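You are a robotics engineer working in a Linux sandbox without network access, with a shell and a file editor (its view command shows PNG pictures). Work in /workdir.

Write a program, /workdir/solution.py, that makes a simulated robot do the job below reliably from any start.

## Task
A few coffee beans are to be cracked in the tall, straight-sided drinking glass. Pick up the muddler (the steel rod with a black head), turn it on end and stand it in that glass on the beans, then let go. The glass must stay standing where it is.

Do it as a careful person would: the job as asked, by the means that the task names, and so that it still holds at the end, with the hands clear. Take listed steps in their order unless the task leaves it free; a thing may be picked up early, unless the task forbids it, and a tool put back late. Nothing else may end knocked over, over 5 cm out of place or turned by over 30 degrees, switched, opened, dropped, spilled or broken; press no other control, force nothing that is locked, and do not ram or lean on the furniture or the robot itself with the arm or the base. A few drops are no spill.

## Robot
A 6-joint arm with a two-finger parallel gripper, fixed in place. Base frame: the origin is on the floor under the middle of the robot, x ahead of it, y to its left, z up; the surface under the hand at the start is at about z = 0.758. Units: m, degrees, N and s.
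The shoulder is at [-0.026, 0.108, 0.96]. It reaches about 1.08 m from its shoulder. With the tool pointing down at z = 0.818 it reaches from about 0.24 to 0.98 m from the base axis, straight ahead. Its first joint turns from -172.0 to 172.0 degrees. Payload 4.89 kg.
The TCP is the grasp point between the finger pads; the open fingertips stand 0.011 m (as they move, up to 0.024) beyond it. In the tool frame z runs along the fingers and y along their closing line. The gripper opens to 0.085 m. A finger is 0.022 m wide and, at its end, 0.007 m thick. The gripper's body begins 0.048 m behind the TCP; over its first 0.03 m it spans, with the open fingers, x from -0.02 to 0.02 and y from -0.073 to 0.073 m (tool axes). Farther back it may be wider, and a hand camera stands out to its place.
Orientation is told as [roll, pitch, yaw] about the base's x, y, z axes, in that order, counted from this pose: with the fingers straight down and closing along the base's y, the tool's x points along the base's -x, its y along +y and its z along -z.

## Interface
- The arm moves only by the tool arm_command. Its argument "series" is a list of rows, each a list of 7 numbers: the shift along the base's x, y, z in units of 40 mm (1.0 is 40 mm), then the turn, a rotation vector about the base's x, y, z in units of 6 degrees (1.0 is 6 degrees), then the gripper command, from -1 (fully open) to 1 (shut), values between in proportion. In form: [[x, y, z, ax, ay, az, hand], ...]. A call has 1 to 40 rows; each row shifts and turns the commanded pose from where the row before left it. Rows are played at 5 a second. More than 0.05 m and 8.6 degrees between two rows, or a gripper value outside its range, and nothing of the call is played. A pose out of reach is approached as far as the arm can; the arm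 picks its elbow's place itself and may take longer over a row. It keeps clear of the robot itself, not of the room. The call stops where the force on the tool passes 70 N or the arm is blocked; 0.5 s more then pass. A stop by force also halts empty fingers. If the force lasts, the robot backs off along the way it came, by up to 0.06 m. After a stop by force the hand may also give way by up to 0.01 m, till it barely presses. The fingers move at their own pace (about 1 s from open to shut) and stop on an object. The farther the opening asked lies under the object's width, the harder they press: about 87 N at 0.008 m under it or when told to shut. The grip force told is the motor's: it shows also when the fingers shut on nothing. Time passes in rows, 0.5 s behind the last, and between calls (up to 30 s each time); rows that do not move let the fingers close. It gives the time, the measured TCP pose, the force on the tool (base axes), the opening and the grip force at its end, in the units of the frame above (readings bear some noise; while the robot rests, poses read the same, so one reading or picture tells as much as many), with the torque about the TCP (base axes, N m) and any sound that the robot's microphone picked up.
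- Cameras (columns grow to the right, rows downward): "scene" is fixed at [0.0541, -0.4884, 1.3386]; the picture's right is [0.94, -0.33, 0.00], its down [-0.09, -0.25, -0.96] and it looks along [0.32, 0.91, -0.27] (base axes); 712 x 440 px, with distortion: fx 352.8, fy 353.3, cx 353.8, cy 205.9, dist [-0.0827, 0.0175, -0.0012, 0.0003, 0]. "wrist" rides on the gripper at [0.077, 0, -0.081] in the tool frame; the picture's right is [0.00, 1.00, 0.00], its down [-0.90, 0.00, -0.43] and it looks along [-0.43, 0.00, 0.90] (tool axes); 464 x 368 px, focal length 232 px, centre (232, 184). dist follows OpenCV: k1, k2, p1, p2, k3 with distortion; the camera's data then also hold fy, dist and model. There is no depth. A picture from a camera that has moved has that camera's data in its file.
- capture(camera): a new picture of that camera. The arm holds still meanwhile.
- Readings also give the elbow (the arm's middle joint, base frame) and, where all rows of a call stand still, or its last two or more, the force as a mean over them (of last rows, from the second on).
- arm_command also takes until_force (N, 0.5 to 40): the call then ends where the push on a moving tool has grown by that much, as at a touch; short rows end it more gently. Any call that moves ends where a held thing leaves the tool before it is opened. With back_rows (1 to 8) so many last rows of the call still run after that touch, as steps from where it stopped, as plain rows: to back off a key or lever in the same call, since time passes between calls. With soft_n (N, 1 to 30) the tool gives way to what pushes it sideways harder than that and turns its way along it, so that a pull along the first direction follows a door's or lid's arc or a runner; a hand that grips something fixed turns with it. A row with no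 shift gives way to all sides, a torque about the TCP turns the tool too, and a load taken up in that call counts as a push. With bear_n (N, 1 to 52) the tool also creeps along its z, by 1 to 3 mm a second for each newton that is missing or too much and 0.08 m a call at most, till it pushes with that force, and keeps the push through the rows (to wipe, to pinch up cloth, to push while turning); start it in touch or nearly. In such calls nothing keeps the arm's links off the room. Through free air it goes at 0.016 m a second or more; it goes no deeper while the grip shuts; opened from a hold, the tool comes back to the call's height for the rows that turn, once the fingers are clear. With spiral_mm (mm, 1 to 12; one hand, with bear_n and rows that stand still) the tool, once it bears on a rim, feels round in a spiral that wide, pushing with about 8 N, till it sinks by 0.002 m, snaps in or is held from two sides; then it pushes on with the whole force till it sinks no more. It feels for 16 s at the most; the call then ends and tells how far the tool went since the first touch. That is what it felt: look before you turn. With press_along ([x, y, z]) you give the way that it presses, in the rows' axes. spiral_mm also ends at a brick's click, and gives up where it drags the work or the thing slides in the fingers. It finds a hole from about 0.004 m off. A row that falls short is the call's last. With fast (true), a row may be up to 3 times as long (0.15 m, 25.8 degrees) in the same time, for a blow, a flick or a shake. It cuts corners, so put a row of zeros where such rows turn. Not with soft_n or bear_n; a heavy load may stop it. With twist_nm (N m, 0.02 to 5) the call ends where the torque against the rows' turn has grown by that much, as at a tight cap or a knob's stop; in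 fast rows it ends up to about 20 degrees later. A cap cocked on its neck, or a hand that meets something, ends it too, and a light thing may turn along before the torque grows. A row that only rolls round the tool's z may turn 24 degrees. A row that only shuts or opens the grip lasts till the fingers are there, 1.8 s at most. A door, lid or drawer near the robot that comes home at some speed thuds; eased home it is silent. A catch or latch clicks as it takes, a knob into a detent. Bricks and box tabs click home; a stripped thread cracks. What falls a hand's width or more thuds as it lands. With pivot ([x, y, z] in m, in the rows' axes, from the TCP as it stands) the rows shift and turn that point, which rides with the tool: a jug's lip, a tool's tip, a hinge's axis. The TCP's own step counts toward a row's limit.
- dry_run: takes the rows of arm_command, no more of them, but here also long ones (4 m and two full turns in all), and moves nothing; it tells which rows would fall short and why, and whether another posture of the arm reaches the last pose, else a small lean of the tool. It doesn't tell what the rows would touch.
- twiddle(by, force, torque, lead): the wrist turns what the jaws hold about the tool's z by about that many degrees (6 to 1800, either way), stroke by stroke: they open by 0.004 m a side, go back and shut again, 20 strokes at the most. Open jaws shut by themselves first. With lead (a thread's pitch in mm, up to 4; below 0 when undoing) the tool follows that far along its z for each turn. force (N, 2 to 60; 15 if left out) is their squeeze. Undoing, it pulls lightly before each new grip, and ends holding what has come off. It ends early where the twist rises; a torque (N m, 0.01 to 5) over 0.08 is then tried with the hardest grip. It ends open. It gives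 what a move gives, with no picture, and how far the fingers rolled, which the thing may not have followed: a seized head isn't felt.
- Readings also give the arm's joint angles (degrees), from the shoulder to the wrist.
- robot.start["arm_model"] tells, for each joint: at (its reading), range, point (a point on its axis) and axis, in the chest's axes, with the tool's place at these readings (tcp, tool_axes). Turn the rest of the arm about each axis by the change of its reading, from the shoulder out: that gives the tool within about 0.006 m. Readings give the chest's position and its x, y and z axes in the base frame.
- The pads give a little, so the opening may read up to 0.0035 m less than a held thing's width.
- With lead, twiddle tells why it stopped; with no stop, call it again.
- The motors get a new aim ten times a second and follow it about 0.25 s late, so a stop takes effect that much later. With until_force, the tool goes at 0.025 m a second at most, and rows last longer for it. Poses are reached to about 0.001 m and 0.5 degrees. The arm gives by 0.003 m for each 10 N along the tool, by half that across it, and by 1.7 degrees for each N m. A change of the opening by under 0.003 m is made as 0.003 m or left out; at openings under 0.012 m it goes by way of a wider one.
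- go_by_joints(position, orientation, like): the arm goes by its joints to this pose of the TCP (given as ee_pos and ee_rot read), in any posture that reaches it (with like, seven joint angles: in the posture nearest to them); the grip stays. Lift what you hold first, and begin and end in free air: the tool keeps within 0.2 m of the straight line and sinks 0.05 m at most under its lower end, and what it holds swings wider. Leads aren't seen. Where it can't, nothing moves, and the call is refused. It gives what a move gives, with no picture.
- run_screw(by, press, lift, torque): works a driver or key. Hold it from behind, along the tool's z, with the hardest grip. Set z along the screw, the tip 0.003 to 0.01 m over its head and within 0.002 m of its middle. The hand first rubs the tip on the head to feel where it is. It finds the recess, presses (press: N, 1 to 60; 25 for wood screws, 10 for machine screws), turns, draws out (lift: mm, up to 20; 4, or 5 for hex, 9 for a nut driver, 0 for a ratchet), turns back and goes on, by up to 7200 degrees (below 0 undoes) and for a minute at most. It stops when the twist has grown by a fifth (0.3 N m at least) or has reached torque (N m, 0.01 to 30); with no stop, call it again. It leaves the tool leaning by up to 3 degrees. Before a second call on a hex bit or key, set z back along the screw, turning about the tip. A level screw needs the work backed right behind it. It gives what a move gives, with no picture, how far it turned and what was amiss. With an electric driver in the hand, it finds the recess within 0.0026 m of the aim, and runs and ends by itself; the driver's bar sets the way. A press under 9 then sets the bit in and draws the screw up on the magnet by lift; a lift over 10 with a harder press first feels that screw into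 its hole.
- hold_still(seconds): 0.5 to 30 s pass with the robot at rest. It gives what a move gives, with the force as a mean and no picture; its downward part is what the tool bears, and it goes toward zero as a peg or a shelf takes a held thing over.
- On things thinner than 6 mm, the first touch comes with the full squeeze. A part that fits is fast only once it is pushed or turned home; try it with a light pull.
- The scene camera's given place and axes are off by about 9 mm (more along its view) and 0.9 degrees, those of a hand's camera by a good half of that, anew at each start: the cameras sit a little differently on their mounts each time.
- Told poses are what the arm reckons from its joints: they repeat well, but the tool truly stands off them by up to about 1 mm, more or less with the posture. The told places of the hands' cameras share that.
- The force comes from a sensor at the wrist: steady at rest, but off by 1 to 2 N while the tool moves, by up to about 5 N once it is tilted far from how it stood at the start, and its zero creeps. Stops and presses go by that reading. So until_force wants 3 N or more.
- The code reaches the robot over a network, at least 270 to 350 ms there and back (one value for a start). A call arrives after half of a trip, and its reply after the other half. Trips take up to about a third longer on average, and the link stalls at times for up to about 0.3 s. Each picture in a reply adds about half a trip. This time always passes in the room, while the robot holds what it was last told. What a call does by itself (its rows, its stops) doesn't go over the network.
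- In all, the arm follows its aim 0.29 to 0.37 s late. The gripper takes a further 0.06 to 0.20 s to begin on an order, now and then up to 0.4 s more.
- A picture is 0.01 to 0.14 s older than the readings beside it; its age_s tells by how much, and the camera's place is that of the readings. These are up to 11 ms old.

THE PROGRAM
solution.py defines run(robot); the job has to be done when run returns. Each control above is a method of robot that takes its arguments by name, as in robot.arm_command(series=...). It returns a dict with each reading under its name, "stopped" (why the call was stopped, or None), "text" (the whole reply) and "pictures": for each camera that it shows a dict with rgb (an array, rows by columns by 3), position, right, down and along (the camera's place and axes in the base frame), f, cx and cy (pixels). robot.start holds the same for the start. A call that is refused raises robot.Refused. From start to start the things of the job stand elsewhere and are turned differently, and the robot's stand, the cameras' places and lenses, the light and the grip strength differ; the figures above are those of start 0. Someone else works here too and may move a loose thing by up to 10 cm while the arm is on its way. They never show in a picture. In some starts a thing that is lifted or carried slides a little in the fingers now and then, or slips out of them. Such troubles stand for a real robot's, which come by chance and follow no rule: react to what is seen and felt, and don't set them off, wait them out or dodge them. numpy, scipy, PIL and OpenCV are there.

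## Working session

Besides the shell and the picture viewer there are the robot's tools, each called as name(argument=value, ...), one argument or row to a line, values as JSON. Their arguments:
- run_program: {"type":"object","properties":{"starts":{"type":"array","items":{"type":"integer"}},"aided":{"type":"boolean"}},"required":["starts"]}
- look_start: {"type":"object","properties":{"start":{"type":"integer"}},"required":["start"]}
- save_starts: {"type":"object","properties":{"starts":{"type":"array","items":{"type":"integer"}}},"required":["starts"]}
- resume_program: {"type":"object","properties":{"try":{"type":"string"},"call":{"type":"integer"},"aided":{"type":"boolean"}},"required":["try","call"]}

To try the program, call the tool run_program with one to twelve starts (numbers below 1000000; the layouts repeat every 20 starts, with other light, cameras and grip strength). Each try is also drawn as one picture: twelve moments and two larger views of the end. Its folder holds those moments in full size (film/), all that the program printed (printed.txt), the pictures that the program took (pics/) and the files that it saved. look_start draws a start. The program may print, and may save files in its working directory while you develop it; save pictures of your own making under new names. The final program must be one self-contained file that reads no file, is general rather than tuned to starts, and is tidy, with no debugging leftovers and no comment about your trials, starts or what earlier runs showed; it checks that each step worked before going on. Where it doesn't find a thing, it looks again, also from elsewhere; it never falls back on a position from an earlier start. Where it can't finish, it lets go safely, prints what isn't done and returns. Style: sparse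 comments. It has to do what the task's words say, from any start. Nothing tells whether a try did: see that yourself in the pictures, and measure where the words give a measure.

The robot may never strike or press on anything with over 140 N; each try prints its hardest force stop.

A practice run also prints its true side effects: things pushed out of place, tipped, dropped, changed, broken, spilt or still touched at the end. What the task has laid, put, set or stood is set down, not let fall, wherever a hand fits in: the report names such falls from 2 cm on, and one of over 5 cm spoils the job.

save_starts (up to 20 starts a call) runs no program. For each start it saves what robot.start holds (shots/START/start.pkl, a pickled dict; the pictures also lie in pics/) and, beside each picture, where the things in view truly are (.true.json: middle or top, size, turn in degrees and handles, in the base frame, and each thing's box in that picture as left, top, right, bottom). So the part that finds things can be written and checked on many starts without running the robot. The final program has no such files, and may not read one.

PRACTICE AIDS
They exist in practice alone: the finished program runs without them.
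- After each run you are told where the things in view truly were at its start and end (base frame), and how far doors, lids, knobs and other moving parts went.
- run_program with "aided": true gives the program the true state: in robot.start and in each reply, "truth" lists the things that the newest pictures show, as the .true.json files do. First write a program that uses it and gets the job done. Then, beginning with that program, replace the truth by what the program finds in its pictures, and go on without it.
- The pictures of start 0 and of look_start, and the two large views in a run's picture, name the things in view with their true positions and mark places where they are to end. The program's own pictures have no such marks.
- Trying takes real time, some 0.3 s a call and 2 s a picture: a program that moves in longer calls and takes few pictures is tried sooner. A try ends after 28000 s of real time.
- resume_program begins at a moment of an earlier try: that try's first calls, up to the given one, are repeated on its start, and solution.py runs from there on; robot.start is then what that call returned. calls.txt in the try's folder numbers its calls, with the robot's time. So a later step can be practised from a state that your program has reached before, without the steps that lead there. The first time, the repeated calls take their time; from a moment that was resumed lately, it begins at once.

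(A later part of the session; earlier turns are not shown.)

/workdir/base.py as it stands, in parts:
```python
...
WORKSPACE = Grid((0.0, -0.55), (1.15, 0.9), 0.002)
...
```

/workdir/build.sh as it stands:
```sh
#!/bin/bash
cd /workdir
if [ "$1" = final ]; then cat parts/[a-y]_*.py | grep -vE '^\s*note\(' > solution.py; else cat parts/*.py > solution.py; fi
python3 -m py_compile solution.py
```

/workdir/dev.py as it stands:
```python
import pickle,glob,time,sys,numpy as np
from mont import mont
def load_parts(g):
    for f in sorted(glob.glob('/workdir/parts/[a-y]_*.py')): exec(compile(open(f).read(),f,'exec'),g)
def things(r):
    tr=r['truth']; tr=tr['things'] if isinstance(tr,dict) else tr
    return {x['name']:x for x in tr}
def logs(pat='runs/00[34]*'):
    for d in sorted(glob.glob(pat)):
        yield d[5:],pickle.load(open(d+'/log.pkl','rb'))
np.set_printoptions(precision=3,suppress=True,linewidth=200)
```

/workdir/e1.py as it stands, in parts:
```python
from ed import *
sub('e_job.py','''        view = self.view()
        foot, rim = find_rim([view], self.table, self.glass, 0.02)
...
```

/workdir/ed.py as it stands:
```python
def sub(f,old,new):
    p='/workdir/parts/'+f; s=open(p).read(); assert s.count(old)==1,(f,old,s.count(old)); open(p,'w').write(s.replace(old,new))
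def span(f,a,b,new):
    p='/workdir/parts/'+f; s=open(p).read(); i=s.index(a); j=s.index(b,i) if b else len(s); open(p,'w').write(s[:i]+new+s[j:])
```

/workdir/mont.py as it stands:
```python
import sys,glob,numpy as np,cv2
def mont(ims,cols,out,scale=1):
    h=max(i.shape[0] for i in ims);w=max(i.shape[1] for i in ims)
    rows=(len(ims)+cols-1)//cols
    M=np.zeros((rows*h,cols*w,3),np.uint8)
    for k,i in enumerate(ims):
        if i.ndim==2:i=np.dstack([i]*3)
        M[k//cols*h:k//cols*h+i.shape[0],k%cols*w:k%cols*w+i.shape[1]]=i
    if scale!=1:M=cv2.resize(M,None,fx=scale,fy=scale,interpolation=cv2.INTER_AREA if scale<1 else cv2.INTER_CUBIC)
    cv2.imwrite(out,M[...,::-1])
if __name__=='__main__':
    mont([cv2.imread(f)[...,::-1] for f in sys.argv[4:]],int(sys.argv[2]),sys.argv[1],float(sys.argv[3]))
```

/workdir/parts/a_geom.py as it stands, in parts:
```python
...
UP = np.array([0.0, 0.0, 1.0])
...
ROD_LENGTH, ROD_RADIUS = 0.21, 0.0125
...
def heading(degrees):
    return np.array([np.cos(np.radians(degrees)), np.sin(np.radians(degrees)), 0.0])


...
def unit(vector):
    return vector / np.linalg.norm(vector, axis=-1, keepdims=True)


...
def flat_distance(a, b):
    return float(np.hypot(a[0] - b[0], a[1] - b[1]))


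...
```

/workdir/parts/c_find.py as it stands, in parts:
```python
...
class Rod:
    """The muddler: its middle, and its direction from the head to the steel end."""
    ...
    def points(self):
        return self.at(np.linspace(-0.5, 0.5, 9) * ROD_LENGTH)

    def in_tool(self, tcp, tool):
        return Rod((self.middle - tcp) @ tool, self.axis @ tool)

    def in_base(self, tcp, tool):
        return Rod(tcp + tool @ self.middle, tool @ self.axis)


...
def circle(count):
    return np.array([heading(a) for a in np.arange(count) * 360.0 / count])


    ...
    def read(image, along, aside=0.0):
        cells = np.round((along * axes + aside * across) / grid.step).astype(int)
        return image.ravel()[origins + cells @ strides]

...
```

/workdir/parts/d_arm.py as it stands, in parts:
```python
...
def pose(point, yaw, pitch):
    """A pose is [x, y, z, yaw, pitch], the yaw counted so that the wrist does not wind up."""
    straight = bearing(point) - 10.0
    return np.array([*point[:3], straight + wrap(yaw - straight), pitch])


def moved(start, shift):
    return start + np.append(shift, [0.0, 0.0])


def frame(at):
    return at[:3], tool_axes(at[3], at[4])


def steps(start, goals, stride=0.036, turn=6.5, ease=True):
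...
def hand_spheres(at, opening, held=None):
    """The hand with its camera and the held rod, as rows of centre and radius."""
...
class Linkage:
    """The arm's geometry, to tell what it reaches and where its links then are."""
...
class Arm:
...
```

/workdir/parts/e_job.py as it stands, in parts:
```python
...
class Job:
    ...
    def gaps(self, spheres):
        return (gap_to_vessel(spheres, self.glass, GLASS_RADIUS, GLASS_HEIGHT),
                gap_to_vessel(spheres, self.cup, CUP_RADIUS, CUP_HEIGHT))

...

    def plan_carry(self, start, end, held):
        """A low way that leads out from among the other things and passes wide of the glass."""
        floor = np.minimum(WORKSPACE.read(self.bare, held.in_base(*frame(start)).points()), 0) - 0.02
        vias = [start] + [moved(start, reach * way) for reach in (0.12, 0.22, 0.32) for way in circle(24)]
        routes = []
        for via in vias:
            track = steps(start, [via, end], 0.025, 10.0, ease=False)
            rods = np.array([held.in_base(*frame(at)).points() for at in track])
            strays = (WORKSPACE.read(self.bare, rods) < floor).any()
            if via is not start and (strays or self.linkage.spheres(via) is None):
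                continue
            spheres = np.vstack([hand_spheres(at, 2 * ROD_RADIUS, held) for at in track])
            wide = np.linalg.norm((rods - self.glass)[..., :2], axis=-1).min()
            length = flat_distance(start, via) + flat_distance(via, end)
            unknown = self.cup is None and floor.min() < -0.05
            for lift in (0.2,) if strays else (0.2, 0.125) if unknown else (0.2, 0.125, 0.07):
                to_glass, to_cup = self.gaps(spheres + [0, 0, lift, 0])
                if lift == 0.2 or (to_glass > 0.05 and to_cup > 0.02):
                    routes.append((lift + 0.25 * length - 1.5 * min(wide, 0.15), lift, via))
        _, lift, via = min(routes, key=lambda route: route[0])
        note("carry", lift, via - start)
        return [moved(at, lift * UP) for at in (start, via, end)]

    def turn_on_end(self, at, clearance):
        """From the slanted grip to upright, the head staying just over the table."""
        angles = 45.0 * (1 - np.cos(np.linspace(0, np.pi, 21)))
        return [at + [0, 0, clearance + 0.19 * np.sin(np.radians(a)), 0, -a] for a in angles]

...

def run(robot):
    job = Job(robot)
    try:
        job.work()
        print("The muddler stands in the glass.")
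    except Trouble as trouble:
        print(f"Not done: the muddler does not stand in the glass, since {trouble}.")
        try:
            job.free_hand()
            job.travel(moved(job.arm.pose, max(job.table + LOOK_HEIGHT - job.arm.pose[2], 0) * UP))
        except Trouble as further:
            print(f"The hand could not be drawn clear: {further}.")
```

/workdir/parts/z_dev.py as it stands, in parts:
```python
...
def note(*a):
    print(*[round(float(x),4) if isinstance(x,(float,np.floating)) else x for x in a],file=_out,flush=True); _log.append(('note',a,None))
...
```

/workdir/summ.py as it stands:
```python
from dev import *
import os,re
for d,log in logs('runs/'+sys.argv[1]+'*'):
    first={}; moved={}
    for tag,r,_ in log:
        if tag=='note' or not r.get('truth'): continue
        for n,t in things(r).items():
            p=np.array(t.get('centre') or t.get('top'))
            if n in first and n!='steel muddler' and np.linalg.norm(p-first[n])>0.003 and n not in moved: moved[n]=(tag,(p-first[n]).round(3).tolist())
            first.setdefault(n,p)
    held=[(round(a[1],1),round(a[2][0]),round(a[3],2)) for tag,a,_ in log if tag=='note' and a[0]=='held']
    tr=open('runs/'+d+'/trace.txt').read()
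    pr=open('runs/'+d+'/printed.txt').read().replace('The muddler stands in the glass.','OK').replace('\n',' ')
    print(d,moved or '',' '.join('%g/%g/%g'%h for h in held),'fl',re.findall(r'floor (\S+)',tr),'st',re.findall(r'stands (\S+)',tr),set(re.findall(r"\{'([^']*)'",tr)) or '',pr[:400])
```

```bash
cd /workdir && python3 summ.py '00[89]'; cut -c1-220 runs/005_start15/trace.txt | head -50
```

```text
008_start106 {'plastic tumbler': ('aim_over_glass', [0.073, -0.076, 0.0])} 1.1/-5/0.72 -0.6/3/0.71 -0.2/0/0.72 fl ['0.0043'] st ['0.9234']  OK 
008_start110 {'plastic tumbler': ('aim_over_glass', [0.073, -0.069, 0.0])} 1.1/-6/0.87 1.1/-4/0.82 0.4/-2/0.88 fl ['0.0069'] st ['0.9599']  OK 
008_start114  0.9/-5/0.76 0.5/-3/0.73 0.3/-3/0.74 fl ['0.0065'] st ['0.7587']  OK 
008_start118 {'plastic tumbler': ('centre_in_rim', [0.068, -0.073, 0.0]), 'carton cap': ('centre_in_rim', [-0.059, 0.038, -0.015])} -0.2/0/0.74 -1.9/8/0.78 -1.4/6/0.82 fl ['-0.0034'] st ['0.8204']  OK 
008_start121  0.3/-3/0.83 1.1/-8/0.74 -0.7/0/0.59 fl ['0.0005'] st ['0.9152']  OK 
008_start122  0.6/-4/0.81 0.7/-4/0.76 -0.3/-2/0.54 fl ['0.006'] st ['0.8633']  OK 
008_start123  0.8/-3/0.76 0.7/-2/0.73 0.2/0/0.67 fl ['0.0032'] st ['0.7572']  OK 
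008_start125 {'plastic tumbler': ('centre_in_rim', [0.152, -0.137, 0.0])} -0.2/1/0.75 0.3/-2/0.81 0.1/0/0.77 fl ['0.0048'] st ['0.9703']  OK 
008_start127 {'plastic tumbler': ('centre_in_rim', [0.064, -0.077, 0.0]), 'carton cap': ('centre_in_rim', [-0.057, 0.041, -0.016])} 0.1/1/0.71 0.1/0/0.73 -0.3/1/0.77 fl ['0.0028'] st ['0.8914']  OK 
008_start128 {'carton cap': ('look_closely', [-0.063, 0.03, -0.016])} 0.5/-3/0.78 -0.1/0/0.85 0.5/-2/0.72 fl ['0.007'] st ['0.931']  OK 
008_start131  -0.2/0/0.59 -0.5/1/0.64 -0.9/3/0.62 -0.6/0/0.63 fl ['0.003'] st ['0.8123']  OK 
008_start132  -0.1/0/0.71 -0.1/0/0.68 0.1/-1/0.65 fl ['0.0055'] st ['0.8264']  OK 
009_start12009 {'plastic tumbler': ('centre_in_rim', [0.15, -0.14, 0.0])} -0.1/0/0.6 0.6/-3/0.71 0.7/-4/0.72 fl ['0.0076'] st ['0.953']  OK 
009_start123412 {'plastic tumbler': ('confirm_rod', [0.066, -0.076, 0.0])} 0.1/-1/0.66 -0.2/0/0.64 -0.4/1/0.63 fl ['0.002'] st ['0.8402']  OK 
009_start23413  0.4/2/0.69 0.5/2/0.62 0.4/1/0.63 fl ['0.0045'] st ['0.7656']  OK 
009_start34515 {'carton cap': ('look_closely', [-0.062, 0.032, -0.015]), 'filter lid': ('centre_in_rim', [0.004, -0.001, 0.0]), 'coffee drip filter': ('centre_in_rim', [0.005, -0.002, 0.0])} 0.3/-1/0.61 0.8/-3/0.72 -0.6/3/0.6 fl ['0.0013'] st ['0.9677']  OK 
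009_start45616  -0.6/-2/0.63 -0.9/0/0.61 -1.4/2/0.61 fl ['0.002'] st ['0.794']  OK 
009_start5000 {'plastic tumbler': ('look_closely', [-0.062, 0.078, 0.0])} -1.4/-5/0.84 -2.1/-3/0.71 -2.2/-2/0.65 fl ['0.0063'] st ['0.8447']  OK 
009_start56717 {'plastic tumbler': ('look_closely', [-0.063, 0.078, 0.0])} 0.1/-2/0.62 -0.3/0/0.62 -0.1/-2/0.55 fl ['0.0056'] st ['0.907']  OK 
009_start67819  -0.7/2/0.7 -0.5/0/0.61 -1.1/3/0.55 fl ['0.001'] st ['0.7599']  OK 
009_start7304 {'carton cap': ('confirm_rod', [0.06, -0.035, 0.015])} 0.7/-5/0.71 0.7/-2/0.71 1.4/-6/0.76 fl ['0.0068'] st ['0.8727']  OK 
009_start78903  0.4/-2/0.65 0.7/-3/0.7 0.3/-2/0.78 fl ['0.0079'] st ['0.7122']  OK 
009_start89006 {'plastic tumbler': ('centre_in_rim', [0.069, -0.072, 0.0])} 0.8/-1/0.84 -0.5/5/0.74 0.7/-1/0.83 fl ['0.0043'] st ['0.9574']  OK 
009_start91210 {'plastic tumbler': ('aim_over_glass', [0.073, -0.069, 0.0])} -4.8/-4/0.75 -5/-3/0.68 -5.1/-2/0.67 fl ['0.0054'] st ['0.8768']  OK 
  move 6 2.0 [0.4494, 0.1569, 1.0879] [0.2, 8.0, 22.2] [0.6, -0.2, 0.6] 0.0852 0.1  
cap survey ([0.76, 0.513, 0.77], -64.0, 90) ([0.537, 0.375, 0.772], -10.0, None)
  move 9 5.1 [0.3178, 0.3315, 1.0879] [0.0, 9.6, 22.2] [0.2, -0.4, -0.8] 0.0852 0.0  
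cap survey ([0.76, 0.513, 0.77], -64.0, 90) ([0.537, 0.375, 0.772], -10.0, None)
  move 9 8.2 [0.431, 0.3344, 1.0884] [-0.1, -10.1, 57.2] [-0.6, 0.1, 0.2] 0.0852 0.0  
cap survey ([0.76, 0.513, 0.77], -64.0, 90) ([0.537, 0.375, 0.772], -10.0, None)
  move 8 11.2 [0.5966, 0.3094, 1.0879] [0.2, -18.0, 24.9] [-0.9, 0.2, -0.2] 0.0852 0.1  
cap survey ([0.76, 0.513, 0.77], -64.0, 90) ([0.537, 0.375, 0.772], -10.0, None)
  move 11 14.7 [0.6595, 0.0209, 1.0883] [0.1, -18.1, -8.3] [-0.2, -0.5, 0.5] 0.0852 0.1  
cap survey ([0.76, 0.513, 0.77], -64.0, 90) ([0.537, 0.375, 0.772], -10.0, None)
  move 9 17.9 [0.54, -0.0169, 1.0881] [-0.1, 7.8, 23.1] [-0.4, 0.1, -0.1] 0.0852 0.0  
cap survey ([0.76, 0.513, 0.77], -64.0, 90) ([0.537, 0.375, 0.772], -10.0, None)
table [-0.0057  0.0051 -0.0022 -0.0028  0.0024 -0.0057] 0.7618 1137
glass [0.533  0.373  0.7618] 0.5841 0.858
  move 12 25.9 [0.4546, 0.3108, 1.0517] [0.1, -20.3, 38.2] [-0.7, -0.7, 0.3] 0.0852 0.1  
cap confirm_glass ([0.76, 0.513, 0.77], -64.0, 90) ([0.537, 0.375, 0.772], -10.0, None)
glass [0.532  0.372  0.7618] 0.493 0.8035
rods [(0.36, array([0.488, 0.778])), (0.52, array([0.2822, 0.6821])), (0.69, array([0.4721, 0.7038])), (0.97, array([0.7532, 0.5092])), (0.58, array([1.0816, 0.0624])), (0.43, array([0.9111, 0.0765]))]
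  move 9 29.6 [0.6559, 0.438, 1.0515] [0.0, -17.2, 36.2] [-1.4, 0.1, -0.6] 0.0852 0.0  
cap confirm_rod ([0.76, 0.513, 0.77], -64.0, 90) ([0.537, 0.375, 0.772], -10.0, None)
rod 0.9504 [0.7545 0.5084 0.7743]
cup [0.8088 0.442  0.7618] 0.703
spot [0.62   0.13   0.7743] 3.0551 0.1439 -0.0095 0.2474
grip [(0.17364135826323945, -0.058, -8.0, 0.0), (0.08995004852536201, -0.058, 8.0, 0.0), (0.05944902690956626, -0.035, -8.0, 0.0)]
  move 10 33.2 [0.7028, 0.4861, 0.9057] [-0.2, -7.9, 26.5] [-0.5, -0.1, 0.3] 0.0424 0.0  
cap look_closely ([0.76, 0.513, 0.77], -64.0, 90) ([0.537, 0.375, 0.772], -10.0, None)
rod 0.9689 [0.76   0.5112 0.7743]
carry 0.125 [ 0.06   -0.1039  0.      0.      0.    ]
  move 4 35.5 [0.7044, 0.4872, 0.8404] [-0.1, -8.1, 26.9] [-0.2, 0.1, 0.5] 0.0424 0.1  
  move 23 40.3 [0.7041, 0.4874, 0.7812] [-0.1, -8.0, 26.9] [-0.7, -0.1, 0.6] 0.0424 0.1 stopped in row 20: the force on the tool changed by as much as was asked; the commanded pose now lies on the r 
touch -0.004
  move 1 41.4 [0.7057, 0.487, 0.7833] [-0.1, -8.1, 26.9] [-0.1, 0.3, 0.2] 0.0424 0.0  
  move 1 43.3 [0.7056, 0.487, 0.7833] [-0.1, -8.0, 26.9] [-0.4, 0.5, 0.5] 0.0236 76.9  
  move 30 50.2 [0.5626, 0.127, 0.8228] [-0.1, -8.1, 3.0] [-0.8, 0.3, -1.0] 0.0236 77.2  
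  move 13 53.6 [0.5629, 0.127, 0.7843] [0.2, -8.0, 3.0] [-0.4, 0.4, -0.3] 0.0236 22.7  
  move 1 55.1 [0.5629, 0.127, 0.7844] [0.2, -8.0, 3.0] [-0.3, -0.5, 0.4] 0.0304 0.0  
  move 1 56.6 [0.5629, 0.127, 0.7844] [0.2, -8.0, 3.0] [-0.2, -0.7, 0.8] 0.0524 0.2  
  move 18 61.1 [0.4541, 0.3101, 1.0509] [0.2, -20.5, 38.2] [-0.7, -0.4, -0.8] 0.0524 0.1  
cap confirm_glass ([0.624, 0.128, 0.771], -87.0, 90) ([0.537, 0.375, 0.772], -10.0, None)
glass [0.532  0.3735 0.7618] 0.5268 0.8064
  move 8 64.2 [0.5224, 0.1072, 1.0509] [0.0, -14.7, 12.9] [-0.2, 0.0, -0.2] 0.0524 0.0  
cap confirm_rod ([0.624, 0.128, 0.771], -87.0, 90) ([0.537, 0.375, 0.772], -10.0, None)
rod 0.9016 [0.6238 0.1284 0.7743]
cup [0.6568 0.3323 0.7618] 0.2587
  move 11 67.8 [0.6587, 0.1306, 0.9141] [0.1, 14.9, 2.9] [-0.7, 0.0, 0.5] 0.0524 0.1  
cap look_closely ([0.624, 0.128, 0.771], -87.0, 90) ([0.537, 0.375, 0.772], -10.0, None)
rod 0.9351 [0.6185 0.1267 0.7743]
  move 9 71.0 [0.6968, 0.1329, 0.8322] [0.0, 59.6, 2.9] [0.2, 1.1, -1.4] 0.0524 0.2  
  move 23 75.2 [0.6963, 0.1326, 0.778] [0.0, 59.7, 2.9] [0.2, 1.3, -1.0] 0.0524 0.3 stopped in row 17: the force on the tool changed by as much as was asked; the commanded pose now lies on the r 
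touch 0.0004
```

```bash
cd /workdir && python3 - <<'EOF'
from dev import *
for d,log in logs('runs/005_start15'):
    for tag,r,last in log:
        if tag=='note' or not r.get('truth'): continue
        T=things(r)
        print(tag,last['t'],[(n,T[n]['centre']) for n in ('coffee drip filter','measuring jug','clear plastic cup') if n in T])
EOF
```

```text
start 0.0 []
survey 2.0 []
survey 5.1 []
survey 8.2 []
survey 11.2 [('coffee drip filter', [0.934, 0.44, 0.923]), ('measuring jug', [0.917, 0.43, 0.816]), ('clear plastic cup', [0.812, 0.441, 0.807])]
survey 14.7 []
survey 17.9 []
confirm_glass 25.9 []
confirm_rod 29.6 [('coffee drip filter', [0.934, 0.44, 0.923]), ('measuring jug', [0.917, 0.43, 0.816]), ('clear plastic cup', [0.812, 0.441, 0.807])]
look_closely 33.2 [('coffee drip filter', [0.934, 0.44, 0.923]), ('measuring jug', [0.917, 0.43, 0.816]), ('clear plastic cup', [0.812, 0.441, 0.807])]
confirm_glass 61.1 []
confirm_rod 64.2 []
look_closely 67.8 [('coffee drip filter', [0.956, 0.412, 0.923]), ('measuring jug', [0.917, 0.43, 0.816]), ('clear plastic cup', [0.812, 0.441, 0.807])]
aim_over_glass 89.2 []
centre_in_rim 91.7 [('clear plastic cup', [0.812, 0.441, 0.807])]
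centre_in_rim 97.0 [('clear plastic cup', [0.812, 0.441, 0.807])]
is_done 113.7 []
```

```bash
cd /workdir && cat > e2.py <<'EOF'
from ed import *
span('e_job.py','    def plan_carry(','    def turn_on_end','''    def strays(self, rods):
        """Whether a rod's track leads among other things, or sideways before it is out from them."""
        depths = WORKSPACE.read(self.bare, rods)
        out = unit(rods[0, -1] - rods[0, 0]) * np.sign(depths[0, -1] - depths[0, 0])
        shifts = rods - rods[0]
        sideways = np.abs(shifts @ np.cross(UP, out)) > shifts @ out + 0.01
        deeper = depths < np.minimum(depths[0], 0) - 0.02
        return (deeper | (sideways & (depths < -0.03))).any()

    def plan_carry(self, start, end, held):
        """A low way that leads out from among the other things and passes wide of the glass."""
        vias = [start] + [moved(start, reach * way) for reach in (0.12, 0.22, 0.32)
                          for way in circle(36)]
        routes = []
        for via in vias:
            track = [start] + steps(start, [via, end], 0.025, 10.0, ease=False)
            rods = np.array([held.in_base(*frame(at)).points() for at in track])
            strays = self.strays(rods)
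            if via is not start and (strays or self.linkage.spheres(via) is None):
                continue
            spheres = np.vstack([hand_spheres(at, 2 * ROD_RADIUS, held) for at in track])
            wide = np.linalg.norm((rods - self.glass)[..., :2], axis=-1).min()
            length = flat_distance(start, via) + flat_distance(via, end)
            unknown = self.cup is None and WORKSPACE.read(self.bare, rods).min() < -0.03
            for lift in (0.28,) if strays else (0.2, 0.125) if unknown else (0.2, 0.125, 0.07):
                to_glass, to_cup = self.gaps(spheres + [0, 0, lift, 0])
                if lift >= 0.2 or (to_glass > 0.04 and to_cup > 0.02):
                    routes.append((lift + 0.25 * length - 1.2 * min(wide, 0.12), lift, via))
        _, lift, via = min(routes, key=lambda route: route[0])
        note("carry", lift, via - start)
        return [moved(at, lift * UP) for at in (start, via, end)]

''')
sub('z_dev.py','def run(robot):','''_play=Arm.play
def _p(s,path,**g):
    a=s.pose; h=s.holding
    try: return _play(s,path,**g)
    finally: _log.append(('note',('path',[a]+[p for p in path if not g or p[2]>=s.pose[2]],s.opening,h,[f.name for f in _tb.extract_stack() if f.name not in('_p','move','follow','lower','travel','set_fingers','let_go')][-1]),None))
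Arm.play=_p
def run(robot):''')
EOF
python3 e2.py && ./build.sh && python3 - <<'EOF'
from dev import *
for d,log in logs('runs/009_start34515'):
    seen={}
    for tag,r,last in log:
        if tag=='note' or not r.get('truth'): continue
        tr=r['truth']; tr=tr['things'] if isinstance(tr,dict) else tr
        for t in tr: seen[t['name']]=t
    for t in seen.values(): print({k:v for k,v in t.items() if k not in('box','boxes')})
EOF
```

```text
{'name': 'steel muddler', 'centre': [0.548, 0.384, 0.877], 'size': [0.026, 0.025, 0.21], 'yaw': -113.0, 'tilt': 10, 'foot_top_z': [0.771, 0.984]}
{'name': 'serving glass', 'top': [0.538, 0.376, 0.772], 'size': [0.041, 0.041], 'yaw': -10.0}
{'name': 'tall glass', 'centre': [0.538, 0.376, 0.833], 'size': [0.064, 0.062, 0.15], 'yaw': -10.0, 'tilt': 0, 'foot_top_z': [0.758, 0.908]}
{'name': 'drawstring', 'centre': [0.461, 0.637, 0.765], 'corners': [[0.461, 0.666, 0.776], [0.461, 0.666, 0.776], [0.456, 0.622, 0.759], [0.479, 0.618, 0.759]], 'top_z': 0.778}
{'name': 'tare button', 'centre': [0.411, 0.73, 0.774], 'handles': [[0.411, 0.73, 0.776]], 'moves': 'slides', 'axis': [0.0, 0.0, -1.0], 'now': -0.0, 'shut_open': [0.0, 0.001]}
{'name': 'cloth bag', 'centre': [0.561, 0.648, 0.788], 'corners': [[0.667, 0.634, 0.789], [0.493, 0.734, 0.771], [0.429, 0.654, 0.771], [0.599, 0.554, 0.788]], 'top_z': 0.808}
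{'name': 'milk frother', 'centre': [0.3, 0.823, 0.78], 'size': [0.028, 0.036, 0.125], 'yaw': -18.0, 'tilt': 91, 'foot_top_z': [0.765, 0.796]}
{'name': 'power button', 'centre': [0.359, 0.811, 0.774], 'handles': [[0.359, 0.811, 0.776]], 'moves': 'slides', 'axis': [0.0, 0.0, -1.0], 'now': -0.0, 'shut_open': [0.0, 0.001]}
{'name': 'round wooden board', 'centre': [0.613, 0.628, 0.77], 'size': [0.264, 0.284, 0.025], 'yaw': -41.0, 'tilt': 0, 'foot_top_z': [0.758, 0.783]}
{'name': 'frother button', 'centre': [0.309, 0.835, 0.793], 'handles': [[0.309, 0.835, 0.795]], 'moves': 'slides', 'axis': [-0.04, 0.01, -1.0], 'now': -0.0, 'shut_open': [0.0, 0.001]}
{'name': 'clear plastic cup', 'centre': [0.812, 0.441, 0.807], 'size': [0.09, 0.088, 0.098], 'yaw': -21.0, 'tilt': 0, 'foot_top_z': [0.758, 0.856]}
{'name': 'filter lid', 'centre': [0.938, 0.439, 0.979], 'size': [0.118, 0.118, 0.037], 'yaw': -39.0, 'tilt': 0, 'foot_top_z': [0.961, 0.998]}
{'name': 'coffee drip filter', 'centre': [0.939, 0.438, 0.923], 'size': [0.111, 0.111, 0.088], 'yaw': -39.0, 'tilt': 0, 'foot_top_z': [0.879, 0.967]}
{'name': 'filter plate', 'centre': [0.935, 0.439, 0.88], 'size': [0.136, 0.133, 0.009], 'yaw': -40.0, 'tilt': 0, 'foot_top_z': [0.875, 0.884]}
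{'name': 'carton cap', 'centre': [0.855, 0.672, 0.937], 'size': [0.036, 0.036, 0.012], 'yaw': -21.0, 'tilt': 0, 'foot_top_z': [0.931, 0.943]}
{'name': 'measuring jug', 'centre': [0.917, 0.43, 0.816], 'size': [0.139, 0.098, 0.117], 'yaw': -151.0, 'tilt': 0, 'foot_top_z': [0.758, 0.875]}
{'name': 'syrup cap', 'centre': [0.989, 0.56, 0.937], 'size': [0.047, 0.047, 0.024], 'yaw': -35.0, 'tilt': 0, 'foot_top_z': [0.925, 0.949]}
{'name': 'condensed milk carton', 'centre': [0.855, 0.674, 0.859], 'size': [0.062, 0.095, 0.202], 'yaw': -21.0, 'tilt': 0, 'foot_top_z': [0.758, 0.96]}
{'name': 'milk carton', 'centre': [0.917, 0.64, 0.856], 'size': [0.058, 0.088, 0.197], 'yaw': -23.0, 'tilt': 0, 'foot_top_z': [0.758, 0.955]}
{'name': 'square glass bottle', 'centre': [0.989, 0.56, 0.852], 'size': [0.088, 0.088, 0.188], 'yaw': -35.0, 'tilt': 0, 'foot_top_z': [0.758, 0.946]}
{'name': 'wire clasp', 'centre': [0.615, 0.873, 0.912], 'handles': [[0.608, 0.864, 0.898]], 'moves': 'turns', 'axis': [-0.76, 0.65, 0.0], 'pivot': [0.624, 0.883, 0.936], 'now': -0.0, 'shut_open': [0.0, 100.0]}
{'name': 'swing stopper', 'centre': [0.624, 0.883, 0.968], 'handles': [[0.624, 0.883, 0.972]], 'moves': 'turns', 'axis': [-0.76, 0.65, 0.0], 'pivot': [0.624, 0.883, 0.936], 'now': 0.0, 'shut_open': [0.0, 110.0]}
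{'name': 'swing-top bottle', 'centre': [0.624, 0.883, 0.86], 'size': [0.077, 0.075, 0.205], 'yaw': -41.0, 'tilt': 0, 'foot_top_z': [0.758, 0.962]}
```

```bash
cd /workdir && cat > world.py <<'EOF'
from dev import *
import json,os
W={k:[] for k in range(20)}
def add(k,tr):
    tr=tr['things'] if isinstance(tr,dict) else tr
    for t in tr:
        if 'foot_top_z' in t and t['name']!='steel muddler' and not any(o['name']==t['name'] and np.linalg.norm(np.subtract(o['centre'],t['centre']))<0.05 for o in W[k]): W[k].append(t)
for f in sorted(glob.glob('runs/00[3489]*/log.pkl')):
    k=int(f.split('start')[1].split('/')[0])%20
    for tag,r,_ in pickle.load(open(f,'rb')):
        if tag!='note' and r.get('truth'): add(k,r['truth'])
print({k:len(v) for k,v in W.items()}, [k for k in W if not any(t['name']=='dish rack' for t in W[k])])
pickle.dump(W,open('world.pkl','wb'))
EOF
python3 world.py; cat > audit.py <<'EOF'
from dev import *
def note(*a): pass
load_parts(globals())
W=pickle.load(open('world.pkl','rb'))
def gap(sp,t):
    c=np.array(t['centre']); lo,hi=t['foot_top_z']; s=np.array(t['size'][:2])/2
    d=sp[:,:2]-c[:2]; h=heading(t['yaw'])[:2]; l=np.column_stack([d@h,d@[-h[1],h[0]]])
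    side=np.maximum(np.linalg.norm(l,axis=1)-s.max(),0) if abs(s[0]-s[1])<0.1*s.max() else np.linalg.norm(np.maximum(np.abs(l)-s,0),axis=1)
    return (np.hypot(side,np.maximum(np.maximum(sp[:,2]-hi,lo-sp[:,2]),0))-sp[:,3]).min()
for d,log in logs('runs/'+sys.argv[1]+'*'):
    k=int(d.split('start')[1])%20; L=Linkage(log[0][1]); rod=None; held=None; best={}
    for tag,a,_ in log:
        if tag!='note': continue
        if a[0]=='rod' and a[2] is not None: mid=a[2]
        if a[0]=='carry': carry=(a[1],a[2][:2].round(2).tolist())
        if a[0]!='path': continue
        _,path,op,h,fn=a
        if h and held is None:
            tcp,tool=frame(path[0]); held=Rod(mid,heading(path[0][3])).in_tool(tcp,tool)
        if not h: held=None
        for p in path:
            parts={'hand':hand_spheres(p,max(op,0.025)),'arm':L.spheres(p)}
            if held: parts['rod']=np.insert(held.in_base(*frame(p)).points(),3,0.0125,axis=1)
            for n,sp in parts.items():
                if sp is None: best[(fn,'unreach','')]=0; continue
                for t in W[k]:
                    if t['name']=='round wooden board' or (t['name']=='tall glass' and n=='rod' and fn in('centre_in_rim','lower_onto_beans','aim_over_glass')): continue
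                    g=gap(sp,t); key=(fn,n,t['name'])
                    if g<best.get(key,0.035): best[key]=g
    out={}
    for (fn,n,t),g in best.items():
        if (n,t) not in out or g<out[n,t][0]: out[n,t]=(g,fn)
    print(d,carry,'; '.join('%s-%s %d %s'%(n,t,g*1000,fn) for (n,t),(g,fn) in out.items()))
EOF
```

```text
{0: 25, 1: 19, 2: 21, 3: 19, 4: 18, 5: 24, 6: 27, 7: 19, 8: 18, 9: 24, 10: 24, 11: 20, 12: 20, 13: 16, 14: 14, 15: 15, 16: 20, 17: 20, 18: 17, 19: 18} [1, 3, 4, 7, 8, 10, 11, 13, 14, 15, 18]
```

run_program(
  starts=[215,235,203,204,208,212,214,201,218,205],
  aided=true,
)

```text
start 215: the program ran to its end; ended at 122 s after 53 calls; force stops 0; side effects: none; picture: runs/010_start215/film.png
truly, at the start (base frame, m): steel muddler middle [0.76, 0.513, 0.77], turned -64.0 degrees; serving glass top [0.537, 0.375, 0.772], turned -10.0 degrees
truly, at the end (base frame, m): steel muddler middle [0.526, 0.366, 0.879], turned -121.0 degrees; serving glass top [0.537, 0.375, 0.772], turned -11.0 degrees; tall glass middle [0.537, 0.375, 0.833], turned -11.0 degrees; drawstring middle [0.461, 0.637, 0.765]; cloth bag middle [0.561, 0.648, 0.788]
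truly, parts that move: tare button slides from 0 (shut) to 1 (open) mm: -0 at the start, -0 to -0 on the way, -0 at the end
The muddler stands in the glass.

start 235: the program ran to its end; ended at 124 s after 53 calls; force stops 0; side effects: none; picture: runs/010_start235/film.png
truly, at the start (base frame, m): steel muddler middle [0.76, 0.513, 0.77], turned -64.0 degrees; serving glass top [0.537, 0.375, 0.772], turned -10.0 degrees; tall glass middle [0.537, 0.375, 0.833], turned -10.0 degrees; clear plastic cup middle [0.812, 0.441, 0.807], turned -21.0 degrees; filter lid middle [0.934, 0.44, 0.979], turned -41.0 degrees; coffee drip filter middle [0.934, 0.44, 0.923], turned -41.0 degrees; filter plate middle [0.934, 0.44, 0.88], turned -41.0 degrees
truly, at the end (base frame, m): steel muddler middle [0.549, 0.372, 0.879], turned -139.0 degrees; serving glass top [0.537, 0.375, 0.772], turned -10.0 degrees; tall glass middle [0.537, 0.375, 0.833], turned -10.0 degrees; drawstring middle [0.461, 0.637, 0.765]; cloth bag middle [0.561, 0.648, 0.788]
truly, parts that move: tare button slides from 0 (shut) to 1 (open) mm: -0 at the start, -0 to -0 on the way, -0 at the end
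The muddler stands in the glass.

start 203: the program ran to its end; ended at 123 s after 55 calls; force stops 0; side effects: none; picture: runs/010_start203/film.png
truly, at the start (base frame, m): steel muddler middle [0.792, 0.5, 0.768], turned -71.0 degrees; serving glass top [0.492, 0.33, 0.769], turned 124.0 degrees; tall glass middle [0.492, 0.33, 0.83], turned 124.0 degrees
truly, at the end (base frame, m): steel muddler middle [0.477, 0.331, 0.878], turned -134.0 degrees; serving glass top [0.491, 0.33, 0.769], turned 124.0 degrees; tall glass middle [0.491, 0.33, 0.83], turned 124.0 degrees
The muddler stands in the glass.

start 204: the program ran to its end; ended at 126 s after 55 calls; force stops 0; side effects: none; picture: runs/010_start204/film.png
truly, at the start (base frame, m): steel muddler middle [0.762, 0.475, 0.767], turned -68.0 degrees; serving glass top [0.482, 0.324, 0.769], turned -100.0 degrees; tall glass middle [0.482, 0.324, 0.83], turned -100.0 degrees; clear plastic cup middle [0.809, 0.399, 0.804], turned -25.0 degrees; filter lid middle [0.93, 0.389, 0.976], turned -45.0 degrees; coffee drip filter middle [0.93, 0.389, 0.92], turned -45.0 degrees; filter plate middle [0.93, 0.389, 0.877], turned -45.0 degrees; measuring jug middle [0.913, 0.381, 0.813], turned -155.0 degrees
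truly, at the end (base frame, m): steel muddler middle [0.493, 0.329, 0.874], turned -117.0 degrees; serving glass top [0.482, 0.324, 0.769], turned -100.0 degrees; tall glass middle [0.482, 0.324, 0.83], turned -100.0 degrees
truly, parts that move: tare button slides from 0 (shut) to 1 (open) mm: -0 at the start, -0 to -0 on the way, -0 at the end
The muddler stands in the glass.

start 208: the program ran to its end; ended at 124 s after 53 calls; force stops 0; side effects: none; picture: runs/010_start208/film.png
truly, at the start (base frame, m): steel muddler middle [0.729, 0.512, 0.77], turned -63.0 degrees; serving glass top [0.599, 0.303, 0.771], turned 56.0 degrees; drawstring middle [0.43, 0.631, 0.765]; milk frother middle [0.266, 0.815, 0.78], turned -18.0 degrees
truly, at the end (base frame, m): steel muddler middle [0.603, 0.29, 0.877], turned -136.0 degrees; serving glass top [0.6, 0.302, 0.771], turned 56.0 degrees; tall glass middle [0.6, 0.302, 0.832], turned 56.0 degrees; clear plastic cup middle [0.783, 0.44, 0.807], turned -20.0 degrees; filter lid middle [0.904, 0.44, 0.979], turned -40.0 degrees
The muddler stands in the glass.

start 212: the program ran to its end; ended at 121 s after 53 calls; force stops 0; side effects: none; picture: runs/010_start212/film.png
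truly, at the start (base frame, m): steel muddler middle [0.735, 0.426, 0.777], turned -72.0 degrees; serving glass top [0.448, 0.298, 0.778], turned 58.0 degrees; tall glass middle [0.448, 0.298, 0.839], turned 58.0 degrees; clear plastic cup middle [0.777, 0.346, 0.814], turned -29.0 degrees; filter lid middle [0.896, 0.327, 0.986], turned -49.0 degrees; coffee drip filter middle [0.896, 0.327, 0.93], turned -49.0 degrees; filter plate middle [0.896, 0.327, 0.886], turned -49.0 degrees; measuring jug middle [0.878, 0.32, 0.823], turned -159.0 degrees
truly, at the end (base frame, m): steel muddler middle [0.45, 0.3, 0.883], turned -131.0 degrees; tall glass middle [0.447, 0.298, 0.839], turned 58.0 degrees
truly, parts that move: tare button slides from 0 (shut) to 1 (open) mm: -0 at the start, -0 to -0 on the way, -0 at the end
The muddler stands in the glass.

start 214: the program ran to its end; ended at 121 s after 53 calls; force stops 0; side effects: none; picture: runs/010_start214/film.png
truly, at the start (base frame, m): steel muddler middle [0.776, 0.508, 0.771], turned -65.0 degrees; serving glass top [0.593, 0.256, 0.772], turned 118.0 degrees; tall glass middle [0.593, 0.256, 0.833], turned 118.0 degrees; clear plastic cup middle [0.827, 0.434, 0.808], turned -22.0 degrees; grey plastic tub middle [1.039, 0.01, 0.819], turned -42.0 degrees
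truly, at the end (base frame, m): steel muddler middle [0.582, 0.247, 0.88], turned -143.0 degrees; serving glass top [0.592, 0.256, 0.772], turned 117.0 degrees; tall glass middle [0.592, 0.256, 0.833], turned 117.0 degrees
The muddler stands in the glass.

start 201: the program ran to its end; ended at 127 s after 55 calls; force stops 0; side effects: none; picture: runs/010_start201/film.png
truly, at the start (base frame, m): steel muddler middle [0.786, 0.399, 0.768], turned -74.0 degrees; serving glass top [0.579, 0.226, 0.769], turned -127.0 degrees; grey plastic tub middle [0.969, -0.133, 0.816], turned -51.0 degrees
truly, at the end (base frame, m): steel muddler middle [0.567, 0.221, 0.875], turned 54.0 degrees; serving glass top [0.578, 0.226, 0.769], turned -127.0 degrees; tall glass middle [0.578, 0.226, 0.83], turned -127.0 degrees; clear plastic cup middle [0.825, 0.318, 0.804], turned -31.0 degrees
The muddler stands in the glass.

start 218: the program ran to its end; ended at 126 s after 53 calls; force stops 0; side effects: none; picture: runs/010_start218/film.png
truly, at the start (base frame, m): steel muddler middle [0.781, 0.497, 0.764], turned -70.0 degrees; serving glass top [0.687, 0.32, 0.766], turned 128.0 degrees; drawstring middle [0.498, 0.653, 0.76]; tare button middle [0.458, 0.752, 0.769], slid to -0.0 (shut 0.0, open 0.001)
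truly, at the end (base frame, m): steel muddler middle [0.698, 0.315, 0.872], turned -135.0 degrees; serving glass top [0.687, 0.32, 0.766], turned 128.0 degrees; tall glass middle [0.687, 0.32, 0.827], turned 128.0 degrees; clear plastic cup middle [0.825, 0.419, 0.801], turned -27.0 degrees; filter lid middle [0.945, 0.404, 0.974], turned -47.0 degrees; coffee drip filter middle [0.945, 0.404, 0.917], turned -47.0 degrees; filter plate middle [0.945, 0.404, 0.874], turned -47.0 degrees; measuring jug middle [0.927, 0.397, 0.811], turned -157.0 degrees
truly, parts that move: tare button slides from 0 (shut) to 1 (open) mm: -0 at the start, -0 to -0 on the way, -0 at the end
The muddler stands in the glass.

start 205: the program ran to its end; ended at 126 s after 53 calls; force stops 0; side effects: none; picture: runs/010_start205/film.png
truly, at the start (base frame, m): steel muddler middle [0.721, 0.56, 0.766], turned -65.0 degrees; serving glass top [0.741, 0.287, 0.767], turned 128.0 degrees; tall glass middle [0.741, 0.287, 0.828], turned 128.0 degrees
truly, at the end (base frame, m): steel muddler middle [0.752, 0.292, 0.873], turned -145.0 degrees; serving glass top [0.741, 0.287, 0.767], turned 128.0 degrees; tall glass middle [0.741, 0.287, 0.828], turned 128.0 degrees; filter lid middle [0.893, 0.482, 0.975], turned -42.0 degrees; clear plastic cup middle [0.772, 0.487, 0.803], turned -22.0 degrees; coffee drip filter middle [0.893, 0.482, 0.919], turned -42.0 degrees; filter plate middle [0.893, 0.482, 0.875], turned -42.0 degrees; measuring jug middle [0.876, 0.473, 0.812], turned -152.0 degrees; blue-handled spoon middle [1.031, 0.19, 0.841], turned 138.0 degrees; cork stopper middle [1.041, 0.441, 0.979], turned -42.0 degrees
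The muddler stands in the glass.
```

```bash
cd /workdir && sed -i "s/if n in first and n!='steel muddler'/if n in first and n not in('steel muddler','plastic tumbler','carton cap')/" summ.py && python3 summ.py 010; python3 audit.py 010
```

```text
010_start201  0.2/-4/0.68 0.5/-6/0.68 -0.1/-3/0.71 fl ['0.0071'] st ['0.8873']  OK 
010_start203  0.7/-4/0.7 0.3/-1/0.7 0.2/0/0.71 fl ['0.0035'] st ['0.6947']  OK 
010_start204  0.3/-1/0.71 0.4/-2/0.75 -0.1/-1/0.67 fl ['0.004'] st ['0.8726']  OK 
010_start205  -0.8/4/0.65 0.1/-1/0.73 -0.7/3/0.59 fl ['0.0009'] st ['0.888']  OK 
010_start208  -0.2/0/0.62 -0.1/0/0.81 -0.6/2/0.59 fl ['0.0007'] st ['0.9267']  OK 
010_start212  -0.3/-3/0.69 -0.2/-3/0.66 -0.4/-3/0.61 fl ['0.0074'] st ['0.8197']  OK 
010_start214  0.2/-4/0.77 0.2/-3/0.75 -0.7/0/0.69 fl ['0.005'] st ['0.813']  OK 
010_start215  0.5/-1/0.75 0.3/-1/0.81 -0.1/1/0.55 fl ['0.0026'] st ['0.8688']  OK 
010_start218  0.7/-4/0.78 -0.2/-1/0.76 -0.3/0/0.85 fl ['0.0026'] st ['0.8526']  OK 
010_start235  0.3/0/0.66 0.7/-1/0.8 -0/1/0.72 fl ['0.0024'] st ['0.9346']  OK 
010_start201 (0.07, [-0.32, 0.0]) hand-clear plastic cup 21 grip; rod-clear plastic cup 29 lay_on_bare_table; hand-tall glass 26 withdraw
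010_start203 (0.125, [-0.16, -0.28]) hand-clear plastic cup 20 grip; rod-clear plastic cup 27 lay_on_bare_table; rod-measuring jug 27 lay_on_bare_table; hand-tall glass 26 withdraw
010_start204 (0.125, [-0.16, -0.28]) hand-clear plastic cup 19 grip; rod-clear plastic cup 24 lay_on_bare_table; rod-measuring jug 28 lay_on_bare_table; hand-tall glass 25 withdraw
010_start205 (0.07, [-0.11, -0.04]) hand-clear plastic cup 19 grip; rod-clear plastic cup 28 lay_on_bare_table; hand-tall glass 27 withdraw
010_start208 (0.07, [-0.21, -0.08]) hand-clear plastic cup 20 grip; rod-clear plastic cup 27 lay_on_bare_table; hand-tall glass 25 withdraw
010_start212 (0.125, [-0.16, -0.28]) hand-clear plastic cup 20 grip; rod-clear plastic cup 26 lay_on_bare_table; rod-measuring jug 25 lay_on_bare_table; hand-tall glass 26 withdraw
010_start214 (0.07, [-0.3, -0.11]) hand-clear plastic cup 20 grip; rod-clear plastic cup 29 lay_on_bare_table; hand-tall glass 28 withdraw
010_start215 (0.125, [-0.08, -0.21]) hand-clear plastic cup 21 grip; rod-clear plastic cup 27 lay_on_bare_table; rod-measuring jug 19 lay_on_bare_table; hand-tall glass 25 withdraw
010_start218 (0.07, [-0.22, -0.04]) hand-clear plastic cup 21 grip; arm-tall glass 34 grip; rod-clear plastic cup 33 lay_on_bare_table; hand-tall glass 25 withdraw
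010_start235 (0.125, [-0.08, -0.21]) hand-clear plastic cup 20 grip; rod-clear plastic cup 27 lay_on_bare_table; rod-measuring jug 18 lay_on_bare_table; hand-tall glass 25 withdraw
```

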